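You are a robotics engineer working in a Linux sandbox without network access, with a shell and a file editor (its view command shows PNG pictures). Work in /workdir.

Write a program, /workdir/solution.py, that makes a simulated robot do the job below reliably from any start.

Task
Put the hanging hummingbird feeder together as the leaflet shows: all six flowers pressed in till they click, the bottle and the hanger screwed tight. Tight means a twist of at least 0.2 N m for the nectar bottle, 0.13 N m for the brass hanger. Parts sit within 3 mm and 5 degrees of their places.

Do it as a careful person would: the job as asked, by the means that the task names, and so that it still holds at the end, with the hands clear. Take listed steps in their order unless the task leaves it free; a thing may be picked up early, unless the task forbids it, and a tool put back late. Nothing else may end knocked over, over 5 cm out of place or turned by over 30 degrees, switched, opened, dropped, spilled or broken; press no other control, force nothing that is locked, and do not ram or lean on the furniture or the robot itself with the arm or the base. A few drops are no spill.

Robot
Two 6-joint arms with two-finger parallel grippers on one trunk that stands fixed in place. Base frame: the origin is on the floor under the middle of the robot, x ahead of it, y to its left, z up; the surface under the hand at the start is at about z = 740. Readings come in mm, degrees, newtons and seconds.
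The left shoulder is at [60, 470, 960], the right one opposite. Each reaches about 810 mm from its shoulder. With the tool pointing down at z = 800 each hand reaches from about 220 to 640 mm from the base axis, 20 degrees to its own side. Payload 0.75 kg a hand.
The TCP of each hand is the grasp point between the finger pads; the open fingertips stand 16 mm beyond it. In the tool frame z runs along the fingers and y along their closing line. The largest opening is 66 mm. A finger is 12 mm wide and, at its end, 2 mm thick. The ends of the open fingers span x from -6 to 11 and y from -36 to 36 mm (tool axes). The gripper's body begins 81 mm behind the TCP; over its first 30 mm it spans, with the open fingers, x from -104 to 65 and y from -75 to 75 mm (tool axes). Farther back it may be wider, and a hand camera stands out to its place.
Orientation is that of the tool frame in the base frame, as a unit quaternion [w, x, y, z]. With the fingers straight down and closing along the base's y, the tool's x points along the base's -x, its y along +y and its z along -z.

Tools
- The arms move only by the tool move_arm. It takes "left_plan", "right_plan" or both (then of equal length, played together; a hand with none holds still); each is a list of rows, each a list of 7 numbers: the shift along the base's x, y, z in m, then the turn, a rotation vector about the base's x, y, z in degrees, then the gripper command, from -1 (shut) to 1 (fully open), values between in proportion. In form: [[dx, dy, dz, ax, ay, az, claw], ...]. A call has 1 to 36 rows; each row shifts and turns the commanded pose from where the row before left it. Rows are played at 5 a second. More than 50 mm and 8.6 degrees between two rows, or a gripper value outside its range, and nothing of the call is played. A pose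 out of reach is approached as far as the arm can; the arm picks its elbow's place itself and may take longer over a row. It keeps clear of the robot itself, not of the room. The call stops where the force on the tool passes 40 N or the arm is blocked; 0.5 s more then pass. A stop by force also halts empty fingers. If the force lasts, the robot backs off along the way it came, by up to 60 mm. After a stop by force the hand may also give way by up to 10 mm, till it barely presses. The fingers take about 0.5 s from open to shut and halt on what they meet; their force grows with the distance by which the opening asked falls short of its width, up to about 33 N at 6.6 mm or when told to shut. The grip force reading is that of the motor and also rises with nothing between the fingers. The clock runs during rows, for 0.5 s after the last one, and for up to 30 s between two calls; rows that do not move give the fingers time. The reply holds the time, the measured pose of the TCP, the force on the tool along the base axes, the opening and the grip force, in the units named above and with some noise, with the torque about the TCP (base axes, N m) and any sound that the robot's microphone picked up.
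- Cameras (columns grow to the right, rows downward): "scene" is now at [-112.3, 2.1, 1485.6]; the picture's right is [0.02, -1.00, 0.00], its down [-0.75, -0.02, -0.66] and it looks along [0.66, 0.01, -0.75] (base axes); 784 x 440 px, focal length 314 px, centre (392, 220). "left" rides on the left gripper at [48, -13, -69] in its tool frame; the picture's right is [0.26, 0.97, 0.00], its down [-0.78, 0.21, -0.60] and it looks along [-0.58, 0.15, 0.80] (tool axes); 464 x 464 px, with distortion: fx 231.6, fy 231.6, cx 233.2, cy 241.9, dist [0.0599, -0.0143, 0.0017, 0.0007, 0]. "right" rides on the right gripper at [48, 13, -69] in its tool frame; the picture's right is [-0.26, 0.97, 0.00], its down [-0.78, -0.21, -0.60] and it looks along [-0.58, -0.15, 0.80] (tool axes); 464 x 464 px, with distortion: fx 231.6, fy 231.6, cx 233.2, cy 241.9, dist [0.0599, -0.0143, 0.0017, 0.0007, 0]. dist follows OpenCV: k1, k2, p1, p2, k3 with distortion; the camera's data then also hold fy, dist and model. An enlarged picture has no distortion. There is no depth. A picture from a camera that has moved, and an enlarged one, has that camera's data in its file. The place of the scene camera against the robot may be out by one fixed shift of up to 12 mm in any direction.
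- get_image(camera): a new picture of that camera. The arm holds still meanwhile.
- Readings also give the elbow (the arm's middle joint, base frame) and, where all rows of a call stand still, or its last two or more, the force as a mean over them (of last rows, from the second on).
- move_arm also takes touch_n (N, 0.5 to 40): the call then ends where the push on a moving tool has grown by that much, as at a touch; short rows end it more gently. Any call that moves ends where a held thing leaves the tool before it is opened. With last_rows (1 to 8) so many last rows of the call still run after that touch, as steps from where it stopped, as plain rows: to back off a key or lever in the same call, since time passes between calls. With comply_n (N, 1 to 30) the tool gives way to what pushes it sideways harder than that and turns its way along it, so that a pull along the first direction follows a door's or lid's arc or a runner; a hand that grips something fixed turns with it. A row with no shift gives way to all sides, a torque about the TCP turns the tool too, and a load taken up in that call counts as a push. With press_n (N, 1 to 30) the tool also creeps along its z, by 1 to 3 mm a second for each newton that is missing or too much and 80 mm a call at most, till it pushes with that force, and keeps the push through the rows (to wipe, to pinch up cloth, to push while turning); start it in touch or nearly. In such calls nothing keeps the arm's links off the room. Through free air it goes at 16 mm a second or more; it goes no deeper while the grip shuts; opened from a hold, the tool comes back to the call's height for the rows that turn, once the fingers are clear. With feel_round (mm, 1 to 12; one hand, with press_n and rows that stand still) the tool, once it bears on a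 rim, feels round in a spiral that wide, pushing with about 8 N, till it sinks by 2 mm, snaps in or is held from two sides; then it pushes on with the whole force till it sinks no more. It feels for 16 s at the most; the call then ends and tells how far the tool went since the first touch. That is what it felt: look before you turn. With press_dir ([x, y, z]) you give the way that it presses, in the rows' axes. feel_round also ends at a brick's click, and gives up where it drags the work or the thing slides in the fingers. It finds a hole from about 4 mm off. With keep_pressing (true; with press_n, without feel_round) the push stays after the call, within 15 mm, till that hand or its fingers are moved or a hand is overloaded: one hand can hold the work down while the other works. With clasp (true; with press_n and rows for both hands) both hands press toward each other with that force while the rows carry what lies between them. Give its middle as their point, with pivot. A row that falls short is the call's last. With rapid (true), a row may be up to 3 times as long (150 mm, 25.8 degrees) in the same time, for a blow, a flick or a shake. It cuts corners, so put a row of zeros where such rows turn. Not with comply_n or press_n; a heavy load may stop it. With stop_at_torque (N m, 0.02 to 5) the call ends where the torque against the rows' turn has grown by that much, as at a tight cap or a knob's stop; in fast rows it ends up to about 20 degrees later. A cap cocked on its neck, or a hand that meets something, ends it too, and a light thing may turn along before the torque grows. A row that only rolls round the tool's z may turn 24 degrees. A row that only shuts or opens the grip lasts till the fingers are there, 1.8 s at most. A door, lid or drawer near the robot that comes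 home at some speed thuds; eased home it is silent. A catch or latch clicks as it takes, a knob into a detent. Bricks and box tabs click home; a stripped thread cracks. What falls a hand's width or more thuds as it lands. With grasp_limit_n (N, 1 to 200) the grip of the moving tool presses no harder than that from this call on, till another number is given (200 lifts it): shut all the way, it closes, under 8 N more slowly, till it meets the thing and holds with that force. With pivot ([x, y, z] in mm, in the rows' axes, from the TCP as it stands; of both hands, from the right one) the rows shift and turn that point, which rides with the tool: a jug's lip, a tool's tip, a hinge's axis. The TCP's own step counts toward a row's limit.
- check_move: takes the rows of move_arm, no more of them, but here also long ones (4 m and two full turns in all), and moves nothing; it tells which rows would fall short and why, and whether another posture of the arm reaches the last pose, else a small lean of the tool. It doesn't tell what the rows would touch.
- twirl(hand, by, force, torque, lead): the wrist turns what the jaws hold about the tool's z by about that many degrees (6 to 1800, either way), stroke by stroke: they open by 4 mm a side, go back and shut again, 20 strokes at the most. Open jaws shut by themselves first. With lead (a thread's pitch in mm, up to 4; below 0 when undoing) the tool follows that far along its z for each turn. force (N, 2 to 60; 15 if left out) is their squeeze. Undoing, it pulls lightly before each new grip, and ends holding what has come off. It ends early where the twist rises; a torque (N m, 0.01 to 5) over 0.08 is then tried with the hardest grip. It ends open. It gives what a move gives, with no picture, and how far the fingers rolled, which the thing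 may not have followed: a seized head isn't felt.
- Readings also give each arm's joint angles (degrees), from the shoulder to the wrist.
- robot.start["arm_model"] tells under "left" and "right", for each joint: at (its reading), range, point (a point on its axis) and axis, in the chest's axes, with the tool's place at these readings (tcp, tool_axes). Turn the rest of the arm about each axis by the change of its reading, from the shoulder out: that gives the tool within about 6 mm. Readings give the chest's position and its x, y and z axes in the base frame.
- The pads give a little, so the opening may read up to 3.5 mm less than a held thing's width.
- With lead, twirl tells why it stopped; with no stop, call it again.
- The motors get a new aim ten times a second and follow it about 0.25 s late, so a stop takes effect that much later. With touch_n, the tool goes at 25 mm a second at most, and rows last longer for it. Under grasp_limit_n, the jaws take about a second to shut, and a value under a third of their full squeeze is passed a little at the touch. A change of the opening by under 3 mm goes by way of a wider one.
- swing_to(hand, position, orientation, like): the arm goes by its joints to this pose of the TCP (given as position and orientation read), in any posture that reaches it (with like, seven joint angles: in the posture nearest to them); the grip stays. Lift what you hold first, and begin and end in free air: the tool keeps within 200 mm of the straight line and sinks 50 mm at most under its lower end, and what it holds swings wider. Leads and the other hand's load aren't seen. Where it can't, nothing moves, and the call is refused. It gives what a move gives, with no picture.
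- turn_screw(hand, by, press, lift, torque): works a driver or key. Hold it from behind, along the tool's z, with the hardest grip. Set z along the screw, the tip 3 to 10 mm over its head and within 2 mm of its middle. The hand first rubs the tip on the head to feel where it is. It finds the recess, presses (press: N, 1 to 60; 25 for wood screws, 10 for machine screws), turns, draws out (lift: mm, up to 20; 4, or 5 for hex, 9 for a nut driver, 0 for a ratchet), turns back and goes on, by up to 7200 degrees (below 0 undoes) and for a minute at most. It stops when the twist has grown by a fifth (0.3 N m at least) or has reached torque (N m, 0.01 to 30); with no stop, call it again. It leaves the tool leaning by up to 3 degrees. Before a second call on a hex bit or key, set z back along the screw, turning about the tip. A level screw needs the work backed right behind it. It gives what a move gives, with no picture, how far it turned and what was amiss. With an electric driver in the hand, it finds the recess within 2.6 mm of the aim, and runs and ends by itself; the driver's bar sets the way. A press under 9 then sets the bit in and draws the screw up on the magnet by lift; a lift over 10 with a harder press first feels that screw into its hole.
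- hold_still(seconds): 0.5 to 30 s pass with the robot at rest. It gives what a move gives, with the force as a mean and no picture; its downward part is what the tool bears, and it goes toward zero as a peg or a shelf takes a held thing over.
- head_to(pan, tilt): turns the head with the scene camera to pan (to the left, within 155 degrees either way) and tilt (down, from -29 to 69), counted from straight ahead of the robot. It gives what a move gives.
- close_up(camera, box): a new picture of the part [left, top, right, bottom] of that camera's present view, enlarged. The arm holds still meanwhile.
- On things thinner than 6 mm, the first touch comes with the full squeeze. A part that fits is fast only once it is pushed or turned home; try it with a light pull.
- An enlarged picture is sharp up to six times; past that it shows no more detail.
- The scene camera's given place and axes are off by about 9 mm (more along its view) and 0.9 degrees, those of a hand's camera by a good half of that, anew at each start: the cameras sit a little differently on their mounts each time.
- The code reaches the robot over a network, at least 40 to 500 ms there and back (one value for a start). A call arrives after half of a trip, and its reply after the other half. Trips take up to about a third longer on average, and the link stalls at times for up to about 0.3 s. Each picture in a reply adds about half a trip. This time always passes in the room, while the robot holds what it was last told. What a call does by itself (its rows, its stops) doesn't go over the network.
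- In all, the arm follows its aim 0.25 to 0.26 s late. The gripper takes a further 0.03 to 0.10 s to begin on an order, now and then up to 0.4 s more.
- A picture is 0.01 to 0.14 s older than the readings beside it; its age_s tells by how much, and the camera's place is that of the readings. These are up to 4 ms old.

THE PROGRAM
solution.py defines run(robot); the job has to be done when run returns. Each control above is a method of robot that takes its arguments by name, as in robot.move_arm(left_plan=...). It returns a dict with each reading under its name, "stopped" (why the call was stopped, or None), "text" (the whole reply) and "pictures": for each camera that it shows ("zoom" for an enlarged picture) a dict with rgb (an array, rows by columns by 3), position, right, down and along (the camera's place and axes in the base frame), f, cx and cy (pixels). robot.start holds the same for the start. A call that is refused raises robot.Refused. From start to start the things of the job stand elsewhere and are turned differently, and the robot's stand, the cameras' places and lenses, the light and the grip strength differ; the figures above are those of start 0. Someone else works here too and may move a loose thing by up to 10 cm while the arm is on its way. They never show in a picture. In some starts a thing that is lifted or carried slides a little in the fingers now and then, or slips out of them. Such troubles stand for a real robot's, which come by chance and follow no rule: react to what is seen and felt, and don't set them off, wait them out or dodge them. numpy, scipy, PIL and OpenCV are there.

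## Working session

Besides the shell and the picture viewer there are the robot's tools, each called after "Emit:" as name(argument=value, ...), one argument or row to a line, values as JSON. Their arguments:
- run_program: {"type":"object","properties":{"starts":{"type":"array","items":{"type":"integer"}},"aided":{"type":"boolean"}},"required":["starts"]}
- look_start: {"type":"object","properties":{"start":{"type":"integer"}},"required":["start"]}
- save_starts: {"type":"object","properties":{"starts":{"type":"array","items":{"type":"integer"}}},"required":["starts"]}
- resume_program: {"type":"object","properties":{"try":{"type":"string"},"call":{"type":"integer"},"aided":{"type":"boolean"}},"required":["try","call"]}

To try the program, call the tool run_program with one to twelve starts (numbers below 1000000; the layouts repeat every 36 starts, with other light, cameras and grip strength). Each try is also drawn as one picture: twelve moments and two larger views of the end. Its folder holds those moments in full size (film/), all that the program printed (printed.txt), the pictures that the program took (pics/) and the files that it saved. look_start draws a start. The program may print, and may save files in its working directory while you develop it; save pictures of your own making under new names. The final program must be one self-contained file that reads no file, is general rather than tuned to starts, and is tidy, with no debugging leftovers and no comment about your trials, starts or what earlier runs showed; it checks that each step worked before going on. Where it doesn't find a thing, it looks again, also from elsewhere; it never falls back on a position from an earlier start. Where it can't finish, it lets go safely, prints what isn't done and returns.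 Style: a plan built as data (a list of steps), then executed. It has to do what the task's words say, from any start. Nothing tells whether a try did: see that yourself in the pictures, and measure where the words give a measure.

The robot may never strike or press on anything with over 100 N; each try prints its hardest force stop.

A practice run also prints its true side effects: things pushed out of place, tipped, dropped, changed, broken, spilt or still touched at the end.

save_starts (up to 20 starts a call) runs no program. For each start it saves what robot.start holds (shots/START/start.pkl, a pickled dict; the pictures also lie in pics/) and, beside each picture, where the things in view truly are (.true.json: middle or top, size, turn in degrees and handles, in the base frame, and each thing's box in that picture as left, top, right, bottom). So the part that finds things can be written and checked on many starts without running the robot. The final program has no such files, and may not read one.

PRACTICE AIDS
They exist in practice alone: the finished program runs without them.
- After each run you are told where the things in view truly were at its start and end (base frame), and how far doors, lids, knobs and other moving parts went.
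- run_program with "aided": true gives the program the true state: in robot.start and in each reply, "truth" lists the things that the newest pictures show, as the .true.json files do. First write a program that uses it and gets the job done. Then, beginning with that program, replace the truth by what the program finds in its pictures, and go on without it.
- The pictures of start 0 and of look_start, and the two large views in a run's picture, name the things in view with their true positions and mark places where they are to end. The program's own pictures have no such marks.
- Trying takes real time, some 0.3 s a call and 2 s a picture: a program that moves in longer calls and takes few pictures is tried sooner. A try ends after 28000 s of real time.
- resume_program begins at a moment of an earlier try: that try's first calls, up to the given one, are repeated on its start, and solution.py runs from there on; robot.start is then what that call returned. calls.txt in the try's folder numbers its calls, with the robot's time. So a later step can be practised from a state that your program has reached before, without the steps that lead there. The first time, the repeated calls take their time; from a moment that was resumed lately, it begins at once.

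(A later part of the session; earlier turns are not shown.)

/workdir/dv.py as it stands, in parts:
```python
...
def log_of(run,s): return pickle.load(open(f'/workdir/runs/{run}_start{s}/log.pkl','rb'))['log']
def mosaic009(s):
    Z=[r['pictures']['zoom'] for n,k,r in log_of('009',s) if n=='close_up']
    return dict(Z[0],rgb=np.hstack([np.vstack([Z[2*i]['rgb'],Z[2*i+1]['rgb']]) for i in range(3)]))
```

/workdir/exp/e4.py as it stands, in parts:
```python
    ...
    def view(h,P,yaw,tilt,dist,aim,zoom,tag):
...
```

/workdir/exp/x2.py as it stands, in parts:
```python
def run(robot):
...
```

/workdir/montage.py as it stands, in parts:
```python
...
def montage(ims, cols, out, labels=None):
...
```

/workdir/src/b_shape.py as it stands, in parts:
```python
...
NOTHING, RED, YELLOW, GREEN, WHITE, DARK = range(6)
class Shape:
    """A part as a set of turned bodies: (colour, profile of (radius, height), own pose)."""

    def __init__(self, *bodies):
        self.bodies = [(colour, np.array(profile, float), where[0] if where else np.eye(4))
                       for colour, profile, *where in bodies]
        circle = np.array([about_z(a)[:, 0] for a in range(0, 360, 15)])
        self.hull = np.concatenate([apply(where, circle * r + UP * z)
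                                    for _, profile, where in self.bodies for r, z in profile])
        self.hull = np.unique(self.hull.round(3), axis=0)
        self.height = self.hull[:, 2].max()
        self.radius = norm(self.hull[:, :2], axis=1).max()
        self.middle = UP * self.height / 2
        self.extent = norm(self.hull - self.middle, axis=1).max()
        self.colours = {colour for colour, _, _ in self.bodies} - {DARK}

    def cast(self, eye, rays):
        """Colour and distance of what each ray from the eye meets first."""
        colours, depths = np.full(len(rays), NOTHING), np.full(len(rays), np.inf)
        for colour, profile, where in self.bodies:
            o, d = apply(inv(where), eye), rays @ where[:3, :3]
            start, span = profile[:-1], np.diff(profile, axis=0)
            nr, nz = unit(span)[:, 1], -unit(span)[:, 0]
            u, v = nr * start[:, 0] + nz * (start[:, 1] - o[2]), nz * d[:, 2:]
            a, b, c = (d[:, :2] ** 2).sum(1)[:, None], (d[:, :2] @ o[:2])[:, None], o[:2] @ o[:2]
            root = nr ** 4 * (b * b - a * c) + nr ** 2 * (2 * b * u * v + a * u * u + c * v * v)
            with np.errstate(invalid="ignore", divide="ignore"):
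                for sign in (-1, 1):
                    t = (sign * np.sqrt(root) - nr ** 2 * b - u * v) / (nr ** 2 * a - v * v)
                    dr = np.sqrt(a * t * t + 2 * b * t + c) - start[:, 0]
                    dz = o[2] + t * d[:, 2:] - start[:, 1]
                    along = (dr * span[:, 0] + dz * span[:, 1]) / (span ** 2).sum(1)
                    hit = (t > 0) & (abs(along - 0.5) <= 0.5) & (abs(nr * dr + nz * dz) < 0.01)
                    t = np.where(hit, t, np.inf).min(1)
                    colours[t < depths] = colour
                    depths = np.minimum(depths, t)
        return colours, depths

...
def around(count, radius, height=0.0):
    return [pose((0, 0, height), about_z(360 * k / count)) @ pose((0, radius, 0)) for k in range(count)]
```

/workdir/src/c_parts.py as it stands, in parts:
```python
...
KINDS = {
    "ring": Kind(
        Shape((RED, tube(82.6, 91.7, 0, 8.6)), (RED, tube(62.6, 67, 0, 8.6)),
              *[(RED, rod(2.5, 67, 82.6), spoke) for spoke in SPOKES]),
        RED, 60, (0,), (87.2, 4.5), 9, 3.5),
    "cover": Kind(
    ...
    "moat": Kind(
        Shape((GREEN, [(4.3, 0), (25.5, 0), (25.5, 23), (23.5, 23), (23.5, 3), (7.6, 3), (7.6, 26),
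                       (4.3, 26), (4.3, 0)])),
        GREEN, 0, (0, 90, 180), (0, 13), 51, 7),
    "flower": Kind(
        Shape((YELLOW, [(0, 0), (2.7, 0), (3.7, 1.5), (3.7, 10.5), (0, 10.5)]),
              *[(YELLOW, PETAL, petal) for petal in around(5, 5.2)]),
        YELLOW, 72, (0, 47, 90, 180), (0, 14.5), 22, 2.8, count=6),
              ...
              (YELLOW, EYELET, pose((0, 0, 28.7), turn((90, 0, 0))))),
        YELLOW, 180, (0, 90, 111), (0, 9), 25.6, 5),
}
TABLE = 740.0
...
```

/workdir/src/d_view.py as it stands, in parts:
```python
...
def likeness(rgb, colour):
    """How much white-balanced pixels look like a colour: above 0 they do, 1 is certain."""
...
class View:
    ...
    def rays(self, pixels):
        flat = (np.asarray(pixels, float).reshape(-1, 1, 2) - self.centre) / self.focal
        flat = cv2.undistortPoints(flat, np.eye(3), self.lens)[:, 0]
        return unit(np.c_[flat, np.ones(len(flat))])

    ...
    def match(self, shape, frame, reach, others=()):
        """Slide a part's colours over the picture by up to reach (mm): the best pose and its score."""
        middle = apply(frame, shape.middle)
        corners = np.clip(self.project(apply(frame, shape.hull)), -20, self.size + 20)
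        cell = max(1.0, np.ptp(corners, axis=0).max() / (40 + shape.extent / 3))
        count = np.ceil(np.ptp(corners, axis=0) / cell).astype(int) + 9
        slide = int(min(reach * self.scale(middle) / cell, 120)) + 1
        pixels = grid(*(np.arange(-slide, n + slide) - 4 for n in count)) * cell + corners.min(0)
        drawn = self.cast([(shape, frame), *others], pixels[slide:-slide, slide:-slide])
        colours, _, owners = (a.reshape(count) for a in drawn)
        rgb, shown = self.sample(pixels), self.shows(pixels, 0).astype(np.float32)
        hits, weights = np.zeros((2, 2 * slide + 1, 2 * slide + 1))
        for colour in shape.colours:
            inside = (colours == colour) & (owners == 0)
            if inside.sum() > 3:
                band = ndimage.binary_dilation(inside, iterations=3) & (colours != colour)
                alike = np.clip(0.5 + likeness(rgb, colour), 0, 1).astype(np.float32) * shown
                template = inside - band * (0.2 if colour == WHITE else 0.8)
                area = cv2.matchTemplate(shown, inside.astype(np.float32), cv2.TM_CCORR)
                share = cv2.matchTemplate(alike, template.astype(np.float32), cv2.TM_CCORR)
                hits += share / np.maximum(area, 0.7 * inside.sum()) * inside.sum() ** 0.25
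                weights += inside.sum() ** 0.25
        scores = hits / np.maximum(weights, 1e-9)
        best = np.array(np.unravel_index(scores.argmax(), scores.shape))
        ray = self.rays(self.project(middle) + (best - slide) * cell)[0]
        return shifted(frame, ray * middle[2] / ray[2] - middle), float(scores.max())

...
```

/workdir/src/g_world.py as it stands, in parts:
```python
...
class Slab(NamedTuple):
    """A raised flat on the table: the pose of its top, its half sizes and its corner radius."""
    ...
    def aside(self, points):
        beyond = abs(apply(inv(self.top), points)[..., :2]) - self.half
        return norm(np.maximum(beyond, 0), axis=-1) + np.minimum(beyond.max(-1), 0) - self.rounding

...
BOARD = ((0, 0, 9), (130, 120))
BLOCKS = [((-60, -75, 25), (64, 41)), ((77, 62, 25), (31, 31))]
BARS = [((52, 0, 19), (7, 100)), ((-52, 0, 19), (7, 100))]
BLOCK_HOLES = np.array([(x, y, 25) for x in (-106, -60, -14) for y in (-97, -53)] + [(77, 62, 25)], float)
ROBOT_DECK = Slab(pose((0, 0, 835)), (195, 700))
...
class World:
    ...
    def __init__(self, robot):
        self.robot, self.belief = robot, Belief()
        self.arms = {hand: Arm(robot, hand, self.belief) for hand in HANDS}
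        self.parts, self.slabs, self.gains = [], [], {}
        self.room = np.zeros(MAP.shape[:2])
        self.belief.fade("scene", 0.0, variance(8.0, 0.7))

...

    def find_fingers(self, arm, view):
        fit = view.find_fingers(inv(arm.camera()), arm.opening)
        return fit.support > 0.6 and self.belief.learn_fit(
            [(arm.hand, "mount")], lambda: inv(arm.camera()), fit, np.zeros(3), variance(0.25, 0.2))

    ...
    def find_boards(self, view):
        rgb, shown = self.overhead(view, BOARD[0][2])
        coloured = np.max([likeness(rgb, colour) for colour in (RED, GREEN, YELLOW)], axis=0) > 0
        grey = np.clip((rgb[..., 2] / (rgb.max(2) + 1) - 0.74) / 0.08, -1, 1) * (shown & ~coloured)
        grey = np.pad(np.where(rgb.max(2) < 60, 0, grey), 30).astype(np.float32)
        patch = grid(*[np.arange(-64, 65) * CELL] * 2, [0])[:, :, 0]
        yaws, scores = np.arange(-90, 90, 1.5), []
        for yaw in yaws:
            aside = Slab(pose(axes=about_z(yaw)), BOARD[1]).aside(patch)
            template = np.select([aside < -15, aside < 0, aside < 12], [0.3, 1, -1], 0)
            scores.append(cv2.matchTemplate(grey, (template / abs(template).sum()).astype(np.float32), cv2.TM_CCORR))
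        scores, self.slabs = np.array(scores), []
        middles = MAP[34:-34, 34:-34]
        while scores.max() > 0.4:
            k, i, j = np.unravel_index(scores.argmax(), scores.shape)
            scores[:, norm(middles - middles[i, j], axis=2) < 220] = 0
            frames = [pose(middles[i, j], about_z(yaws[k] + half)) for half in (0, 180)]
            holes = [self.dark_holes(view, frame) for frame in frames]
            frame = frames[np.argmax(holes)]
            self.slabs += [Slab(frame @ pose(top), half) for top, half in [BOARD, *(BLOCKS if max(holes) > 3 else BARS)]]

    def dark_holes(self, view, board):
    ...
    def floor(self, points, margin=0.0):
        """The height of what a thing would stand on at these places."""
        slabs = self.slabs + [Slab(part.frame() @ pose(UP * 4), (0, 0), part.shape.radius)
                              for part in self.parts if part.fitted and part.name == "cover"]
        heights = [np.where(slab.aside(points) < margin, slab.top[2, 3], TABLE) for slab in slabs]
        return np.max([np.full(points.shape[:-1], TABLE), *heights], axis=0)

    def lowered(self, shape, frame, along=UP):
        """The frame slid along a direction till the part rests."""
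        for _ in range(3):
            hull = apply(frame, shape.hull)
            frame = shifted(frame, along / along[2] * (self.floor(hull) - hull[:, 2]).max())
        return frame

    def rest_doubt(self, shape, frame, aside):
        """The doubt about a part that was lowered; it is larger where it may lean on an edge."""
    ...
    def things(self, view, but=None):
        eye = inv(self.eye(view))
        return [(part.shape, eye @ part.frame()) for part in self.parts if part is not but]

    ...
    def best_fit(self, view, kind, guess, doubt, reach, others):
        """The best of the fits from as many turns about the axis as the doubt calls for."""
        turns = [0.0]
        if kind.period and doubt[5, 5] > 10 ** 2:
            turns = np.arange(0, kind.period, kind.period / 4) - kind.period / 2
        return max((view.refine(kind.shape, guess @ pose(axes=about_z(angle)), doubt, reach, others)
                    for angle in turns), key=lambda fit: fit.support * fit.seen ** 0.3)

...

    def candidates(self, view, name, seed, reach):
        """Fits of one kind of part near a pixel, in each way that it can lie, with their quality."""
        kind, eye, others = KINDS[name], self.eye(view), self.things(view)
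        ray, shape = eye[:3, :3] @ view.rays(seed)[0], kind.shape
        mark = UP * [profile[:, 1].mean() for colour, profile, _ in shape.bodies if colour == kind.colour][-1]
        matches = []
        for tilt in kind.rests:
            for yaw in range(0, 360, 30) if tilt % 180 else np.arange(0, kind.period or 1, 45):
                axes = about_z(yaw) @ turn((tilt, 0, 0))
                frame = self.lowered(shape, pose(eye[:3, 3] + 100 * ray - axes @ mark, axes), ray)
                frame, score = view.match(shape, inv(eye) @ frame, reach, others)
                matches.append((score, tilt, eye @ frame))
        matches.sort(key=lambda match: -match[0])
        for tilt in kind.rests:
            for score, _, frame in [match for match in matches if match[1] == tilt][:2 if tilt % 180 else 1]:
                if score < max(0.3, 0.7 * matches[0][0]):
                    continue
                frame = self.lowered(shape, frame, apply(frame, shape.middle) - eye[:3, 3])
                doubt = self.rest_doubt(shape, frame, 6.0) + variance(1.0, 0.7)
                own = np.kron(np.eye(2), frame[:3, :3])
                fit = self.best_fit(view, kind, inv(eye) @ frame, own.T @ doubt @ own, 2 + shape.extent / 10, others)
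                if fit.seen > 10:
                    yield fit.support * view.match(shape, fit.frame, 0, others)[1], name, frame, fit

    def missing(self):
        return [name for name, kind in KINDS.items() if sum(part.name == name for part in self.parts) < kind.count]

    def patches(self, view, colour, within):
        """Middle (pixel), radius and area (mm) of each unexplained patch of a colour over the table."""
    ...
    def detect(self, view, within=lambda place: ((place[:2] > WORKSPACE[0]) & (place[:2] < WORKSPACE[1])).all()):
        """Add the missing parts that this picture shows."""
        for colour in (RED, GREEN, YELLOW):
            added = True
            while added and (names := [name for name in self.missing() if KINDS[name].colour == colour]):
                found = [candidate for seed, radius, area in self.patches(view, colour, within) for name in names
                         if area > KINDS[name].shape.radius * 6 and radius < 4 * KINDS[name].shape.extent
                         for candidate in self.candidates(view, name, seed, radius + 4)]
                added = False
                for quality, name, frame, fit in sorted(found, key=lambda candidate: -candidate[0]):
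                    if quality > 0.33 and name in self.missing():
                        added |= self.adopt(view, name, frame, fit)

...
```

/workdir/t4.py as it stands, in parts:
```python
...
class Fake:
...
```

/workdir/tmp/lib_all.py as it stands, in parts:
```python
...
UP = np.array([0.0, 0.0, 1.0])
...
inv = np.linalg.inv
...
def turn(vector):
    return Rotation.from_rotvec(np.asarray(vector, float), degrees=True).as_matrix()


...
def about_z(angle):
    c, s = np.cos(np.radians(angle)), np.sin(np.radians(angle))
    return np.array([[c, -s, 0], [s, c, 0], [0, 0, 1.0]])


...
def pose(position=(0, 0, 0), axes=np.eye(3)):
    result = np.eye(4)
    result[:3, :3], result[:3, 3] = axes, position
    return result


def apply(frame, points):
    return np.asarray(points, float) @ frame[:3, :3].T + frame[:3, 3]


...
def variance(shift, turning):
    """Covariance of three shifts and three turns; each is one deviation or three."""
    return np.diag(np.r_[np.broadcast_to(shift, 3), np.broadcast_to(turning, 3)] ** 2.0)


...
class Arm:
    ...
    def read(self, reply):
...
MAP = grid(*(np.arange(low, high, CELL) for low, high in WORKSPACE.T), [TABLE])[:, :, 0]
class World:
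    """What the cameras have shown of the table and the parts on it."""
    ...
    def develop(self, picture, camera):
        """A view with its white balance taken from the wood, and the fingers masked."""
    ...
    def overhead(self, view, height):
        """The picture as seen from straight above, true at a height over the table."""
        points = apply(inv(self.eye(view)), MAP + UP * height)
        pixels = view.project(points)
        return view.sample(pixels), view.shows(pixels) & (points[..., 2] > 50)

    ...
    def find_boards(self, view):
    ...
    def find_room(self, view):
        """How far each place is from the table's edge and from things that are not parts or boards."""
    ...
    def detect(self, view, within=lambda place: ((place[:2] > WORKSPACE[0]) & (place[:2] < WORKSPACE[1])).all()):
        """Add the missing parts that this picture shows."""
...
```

View /workdir/tmp/m.png

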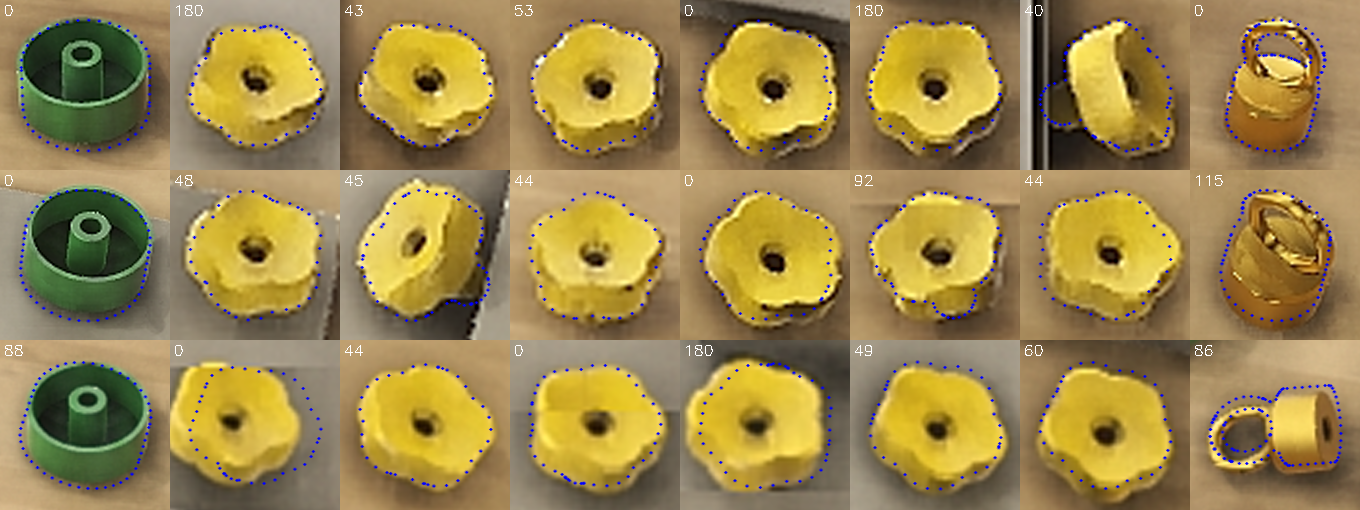

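```bash
cd /workdir && python3 - <<'E'
def sub(f,*pairs):
    s=open(f).read()
    for a,b in zip(pairs[::2],pairs[1::2]):
        assert a in s,(f,a); s=s.replace(a,b)
    open(f,'w').write(s)
open('ed.py','w').write('''def sub(f,*pairs):
    f='/workdir/src/'+f; s=open(f).read()
    for a,b in zip(pairs[::2],pairs[1::2]):
        assert s.count(a)==1,(f,a,s.count(a)); s=s.replace(a,b)
    open(f,'w').write(s)
def cut(f,a,b,new):
    f='/workdir/src/'+f; s=open(f).read(); i=s.index(a); j=s.index(b,i+1) if b else len(s)
    open(f,'w').write(s[:i]+new+s[j:])
''')
from ed import *
sub('b_shape.py','''                    colours[t < depths] = colour
                    depths = np.minimum(depths, t)
''','''                    first = t < depths
                    if colour == DARK:
                        first = np.isfinite(t) & (t < depths + 9) & (d[:, 2] < -0.4)
                    colours[first], depths[first] = colour, t[first]
''','''own pose)."""
''','''own pose).

    A dark body is the mouth of a hole: it shows from above even if it lies a little sunk.
    """
''','''        self.colours = {colour for colour, _, _ in self.bodies} - {DARK}''','''        self.colours = {colour for colour, _, _ in self.bodies}''')
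sub('c_parts.py','''for petal in around(5, 5.2)]),''','''for petal in around(5, 5.2)], (DARK, [(0, 15), (2, 15)])),''','(0, 90, 111)','(0, 111)','(25.5, 0), (25.5, 23), (23.5, 23), (23.5, 3)','(24.8, 0), (24.8, 22), (23, 22), (23, 3)','(0, 13), 51, 7','(0, 13), 50, 7')
sub('d_view.py','''            if inside.sum() > 3:
                band = ndimage.binary_dilation(inside, iterations=3) & (colours != colour)
                alike = np.clip(0.5 + likeness(rgb, colour), 0, 1).astype(np.float32) * shown
''','''            if inside.sum() > 3:
                band = ndimage.binary_dilation(inside, iterations=3) & (colours != colour)
                alike = 0.5 + likeness(rgb, colour)
                if colour == DARK:
                    alike = 3 - 3.5 * rgb.max(2) / (ndimage.grey_closing(rgb.max(2), size=11) + 1)
                    band[:] = False
                alike = np.clip(alike, 0, 1).astype(np.float32) * shown
''')
sub('g_world.py','((-60, -75, 25), (64, 41))','((-58, -75, 21), (64, 41))','[(x, y, 25) for x in (-106, -60, -14) for y in (-97, -53)]','[(x, y, 21) for x in (-104, -58, -12) for y in (-97, -53)]',
'''        self.parts, self.slabs, self.gains = [], [], {}''','''        self.parts, self.slabs, self.holes, self.gains = [], [], [], {}''',
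'''        scores, self.slabs = np.array(scores), []''','''        scores, self.slabs, self.holes = np.array(scores), [], []''',
'''            self.slabs += [Slab(frame @ pose(top), half) for top, half in [BOARD, *(BLOCKS if max(holes) > 3 else BARS)]]
''','''            holders = BLOCKS if max(holes) > 3 else BARS
            self.slabs += [Slab(frame @ pose(top), half) for top, half in [BOARD, *holders]]
            if holders is BLOCKS:
                self.holes += [Slab(frame @ pose((x, y, BOARD[0][2])), (0, 0), radius)
                               for (x, y, _), radius in zip(BLOCK_HOLES, [8] * 6 + [17])]
''','''        return np.max([np.full(points.shape[:-1], TABLE), *heights], axis=0)
''','''        floor = np.max([np.full(points.shape[:-1], TABLE), *heights], axis=0)
        for hole in self.holes:
            floor[hole.aside(points) < -margin] = hole.top[2, 3]
        return floor
''')
cut('g_world.py','    def candidates(self','    def missing(self','''    def candidates(self, view, name, tilt, seed, reach, but=None):
        """(quality, name, pose at rest, fit) for a kind of part that lies at one tilt near a pixel."""
        kind, eye, others = KINDS[name], self.eye(view), self.things(view, but)
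        ray, shape = eye[:3, :3] @ view.rays(seed)[0], kind.shape
        mark = UP * [profile[:, 1].mean() for colour, profile, _ in shape.bodies if colour == kind.colour][-1]
        matches = []
        for yaw in range(0, 360, 24) if tilt % 180 else np.arange(0, kind.period or 1, 30):
            axes = about_z(yaw) @ turn((tilt, 0, 0))
            frame = self.lowered(shape, pose(eye[:3, 3] + 100 * ray - axes @ mark, axes), ray)
            matches.append(view.match(shape, inv(eye) @ frame, reach, others))
        for frame, score in sorted(matches, key=lambda match: -match[1])[:2 if tilt % 180 else 1]:
            if score > 0.3:
                frame = self.lowered(shape, eye @ frame, eye[:3, :3] @ apply(frame, shape.middle))
                own = np.kron(np.eye(2), frame[:3, :3])
                doubt = own.T @ (self.rest_doubt(shape, frame, 6.0) + variance(1.0, 0.7)) @ own
                fit = self.best_fit(view, kind, inv(eye) @ frame, doubt, 2 + shape.extent / 10, others)
                yield view.quality(shape, fit, others) * (1.0 if tilt == 0 else 0.87), name, frame, fit

    def explain(self, view, names, seed, reach):
        """Candidates for a patch: standing parts first, and lying ones unless it is plain already."""
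        found = []
        for rank in range(4):
            for name in names:
                for tilt in KINDS[name].rests[rank:rank + 1]:
                    found += self.candidates(view, name, tilt, seed, reach)
            if max((quality for quality, *_ in found), default=0) > 0.68:
                break
        return found

''')
sub('g_world.py','''                found = [candidate for seed, radius, area in self.patches(view, colour, within) for name in names
                         if area > KINDS[name].shape.radius * 6 and radius < 4 * KINDS[name].shape.extent
                         for candidate in self.candidates(view, name, seed, radius + 4)]
                added = False
''','''                found, added = [], False
                for seed, radius, area in self.patches(view, colour, within):
                    likely = [name for name in names
                              if area > 6 * KINDS[name].shape.radius and radius < 4 * KINDS[name].shape.extent]
                    found += self.explain(view, likely, seed, radius + 4)
''')
sub('d_view.py','''    def find_fingers(''','''    def quality(self, shape, fit, others):
        """How well both the edges and the colours bear a fit out, up to 1."""
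        return fit.support * self.match(shape, fit.frame, 0, others)[1] if fit.seen > 10 else 0.0

    def find_fingers(''')
E
python3 t4.py 7 12 11 0 1 8 5 | grep -v '^\[\['
```

```text
7 [1.26 1.28 1.27] [([427.0, -49.0, 749.0], 0), ([403.0, 488.0, 749.0], 9)] 6 t 0.6 33.6 []
rin 0.80*0.84 bas 0.84*0.78 bot 0.81*0.78 cov 0.60*0.93 moa 0.73*0.94 flo 0.98*0.92 flo 0.93*0.89 flo 0.91*0.88 flo 0.88*0.88 flo 0.85*0.87 han 0.86*0.69 flo 0.80*0.82
l 1 R...........  l 1 .BBCMH...FF.  l 0 R.B.M.......  r 1 ............  r 1 R.BCMHF.F.F.  r 1 .b.C.HFF....  
 rin [3,1,-2] 0/0 | bas [2,1,1] 0/0 | bot [-3,0,-1] 0/0 | cov [1,0,-1] 0/0 | moa [0,0,0] 0/0 | flo [0,0,0] 0/0 | flo [0,1,0] 0/0 | flo [1,0,0] 0/0 | flo [1,-1,0] 0/0 | flo [2,0,0] 0/0 | han [1,-1,0] 0/0 | flo [-1,1,1] 40/47 3.2
12 [1.08 1.16 1.1 ] [([439.0, 560.0, 749.0], -6), ([391.0, 50.0, 749.0], -3)] 6 t 0.5 23.2 []
cov 0.96*0.93 bot 0.78*0.72 bas 0.70*0.66 rin 0.79*0.87 moa 0.65*0.95 flo 0.98*0.92 flo 0.94*0.88 flo 0.92*0.89 flo 0.92*0.87 flo 0.87*0.86 flo 0.93*0.88 han 0.78*0.71
l 1 RBB.........  l 1 .BbCMH..F..F  l 1 RBBC......F.  r 1 ............  r 1 rBBCmHF.FFFF  r 1 ....m.F.....  
 cov [-6,-3,0] 1/0 | bot [-8,-8,-2] 91/90 | bas [-6,-3,1] 0/0 | rin [-6,-5,-4] 1/0 | moa [-8,-1,0] 0/0 | flo [-7,-1,0] 0/0 | flo [-5,-1,0] 0/0 | flo [-6,-4,0] 0/0 | flo [-6,0,0] 0/0 | flo [-9,-3,0] 0/0 | flo [-6,-1,0] 46/47 | han [-6,-1,-1] 0/0 4.1
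11 [1.25 1.15 0.99] [([484.0, 485.0, 749.0], 178), ([418.0, -61.0, 749.0], 0)] 6 t 0.5 36.0 []
cov 0.90*0.93 rin 0.79*0.83 bot 0.78*0.78 bas 0.81*0.70 moa 0.64*0.95 flo 0.97*0.94 flo 0.98*0.90 flo 0.98*0.87 flo 0.89*0.92 flo 0.89*0.89 flo 0.85*0.90 han 0.97*0.68
l 1 R...........  l 1 .BBCMHF..FF.  l 1 R...MH......  r 1 ............  r 1 RBBCMHFF..F.  r 1 .B....FF..F.  
 cov [4,0,-1] 2/0 | rin [3,0,-1] 1/0 | bot [2,2,0] 1/0 | bas [4,-1,0] 0/0 | moa [3,1,0] 0/0 | flo [4,1,0] 0/0 | flo [5,1,0] 0/0 | flo [4,-2,0] 0/0 | flo [5,1,-1] 0/0 | flo [4,0,0] 0/0 | flo [5,0,0] 0/0 | han [4,1,0] 106/111 3.2
0 [1.37 1.27 1.16] [([487.0, 404.0, 749.0], 24), ([478.0, -121.0, 749.0], 0)] 6 t 0.5 28.4 []
cov 0.93*0.94 bas 0.94*0.81 rin 0.77*0.82 bot 0.77*0.76 moa 0.68*0.91 flo 0.96*0.90 flo 0.96*0.89 flo 0.93*0.92 flo 0.97*0.89 flo 0.95*0.89 flo 0.95*0.88 han 0.83*0.66
l 1 R...........  l 1 .BBCMH..F.F.  l 1 R.B.........  r 1 .b..........  r 1 rBBC.H..FFF.  r 1 .B..MHF..F..  
 cov [3,-5,0] 6/7 | bas [5,-6,0] 0/0 | rin [6,-5,-2] 0/0 | bot [1,-5,-1] 0/0 | moa [0,-5,0] 0/0 | flo [1,-5,0] 0/0 | flo [2,-5,0] 0/0 | flo [2,-5,1] 0/0 | flo [2,-5,0] 0/0 | flo [4,-4,0] 0/0 | flo [3,-3,0] 0/0 | han [1,-6,0] 0/0 4.4
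1 [1.11 1.11 1.  ] [([451.0, 557.0, 749.0], 9), ([475.0, 8.0, 749.0], 0)] 6 t 0.5 25.9 []
cov 0.97*0.91 rin 0.78*0.87 bas 0.86*0.72 bot 0.79*0.79 moa 0.74*0.94 flo 0.94*0.91 flo 0.93*0.92 flo 0.95*0.86 flo 0.93*0.88 flo 0.92*0.87 flo 0.90*0.86 han 0.87*0.81
l 1 R.B.........  l 1 .BbCM.FFF.F.  l 1 R.B.......F.  r 1 ....M....F..  r 1 RbBCMHFF.FFF  r 1 ....MhF..F.F  
 cov [-2,0,0] 8/8 | rin [-3,-2,-2] 1/0 | bas [-3,-1,1] 0/0 | bot [-9,1,0] 0/0 | moa [-3,2,-1] 5/0 | flo [-3,1,0] 0/0 | flo [-2,1,0] 0/0 | flo [-2,2,0] 0/0 | flo [-3,3,0] 0/0 | flo [-3,-1,0] 0/0 | flo [-5,1,0] 0/0 | han [-6,-1,0] 0/0 4.8
8 [1.19 1.14 1.09] [([553.0, 350.0, 749.0], 178), ([502.0, -202.0, 749.0], -90)] 6 t 0.5 33.9 []
cov 0.76*0.93 rin 0.79*0.80 bas 0.67*0.78 bot 0.53*0.72 moa 0.85*0.94 flo 1.00*0.88 flo 0.93*0.87 flo 0.92*0.87 flo 0.91*0.88 flo 0.93*0.86 flo 0.83*0.84 han 0.79*0.55
l 1 R...........  l 1 RBBCmH...F..  l 1 R.B.........  r 1 .b.CM.fFf.F.  r 1 R.BC.H...F..  r 1 .BbCmH....F.  
 cov [-4,-4,1] 2/0 | rin [1,-5,-2] 1/0 | bas [-1,-4,0] 0/0 | bot [-5,-5,0] 1/0 | moa [-13,-3,10] 84/0 | flo [-6,-5,0] 0/0 | flo [-4,-2,0] 0/0 | flo [-4,-7,0] 0/0 | flo [-2,-3,0] 0/0 | flo [-7,-2,8] 4/0 | flo [1,-12,0] 0/0 | han [-3,-4,0] 0/0 3.9
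5 [1.24 1.2  1.09] [([442.0, 53.0, 749.0], -2), ([427.0, 644.0, 749.0], 2)] 6 t 0.6 15.7 []
rin 0.76*0.87 bot 0.82*0.78 cov 0.59*0.89 bas 0.69*0.67 moa 0.64*0.92 flo 0.97*0.87 flo 0.95*0.87 flo 0.92*0.86 flo 0.87*0.89 flo 0.88*0.89 flo 0.84*0.90 han 0.79*0.75
l 1 R.B.........  l 1 ...CMH.FF.FF  l 1 ..B....F..FF  r 1 ............  r 1 R.BCM.FFF...  r 1 .....HF.F...  
 rin [2,2,-5] 0/0 | bot [-4,-5,0] 0/0 | cov [-1,-1,-1] 0/0 | bas [2,1,1] 0/0 | moa [-2,-2,0] 0/0 | flo [-3,-2,0] 0/0 | flo [-2,-2,0] 0/0 | flo [-2,-2,0] 0/0 | flo [-1,-4,0] 0/0 | flo [-2,-3,0] 0/0 | flo [-1,-2,0] 0/0 | han [-1,-3,-2] 3/0 3.0
```

```bash
cd /workdir && cat > t5.py <<'E'
from t4 import *
import cProfile,pstats
ims=[]
for s in (8,5):
    L=log_of('009',s); W=World(Fake(L)); v=W.develop(mosaic009(s),'scene'); W.find_boards(v)
    if s==8: cProfile.run('W.detect(v)','tmp/prof'); pstats.Stats('tmp/prof').sort_stats('tottime').print_stats(5)
    else: W.detect(v)
    W.find_room(v)
    rgb,sh=W.overhead(v,9); im=np.clip(rgb,0,255).astype(np.uint8)[:,:,::-1].copy()
    for b in W.slabs: im[abs(b.aside(MAP))<1.6]=(255,0,0)
    g=np.clip((rgb[..., 2] / (rgb.max(2) + 1) - 0.74) / 0.08, -1, 1)*127+128
    ims+=[cv2.resize(a[::-1,::-1],None,fx=1.4,fy=1.4) for a in (im,cv2.cvtColor(g.astype(np.uint8),8),cv2.cvtColor(np.clip(W.room*2,0,255).astype(np.uint8),8))]
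montage(ims,3,'tmp/m.png')
E
python3 t5.py | cut -c1-150 | grep -v '^$'; echo $OMP_NUM_THREADS; nproc
```

```text
Wed Dec 23 00:37:32 2026    tmp/prof
         9037965 function calls (9031501 primitive calls) in 29.740 seconds
   Ordered by: internal time
   List reduced from 331 to 5 due to restriction <5>
   ncalls  tottime  percall  cumtime  percall filename:lineno(function)
     2082    7.911    0.004   10.880    0.005 /workdir/tmp/lib_all.py:165(cast)
   250105    4.196    0.000    4.196    0.000 {method 'reduce' of 'numpy.ufunc' objects}
     1345    1.316    0.001    5.115    0.004 /workdir/tmp/lib_all.py:189(contour)
     2216    1.013    0.000    1.013    0.000 {matchTemplate}

2
```

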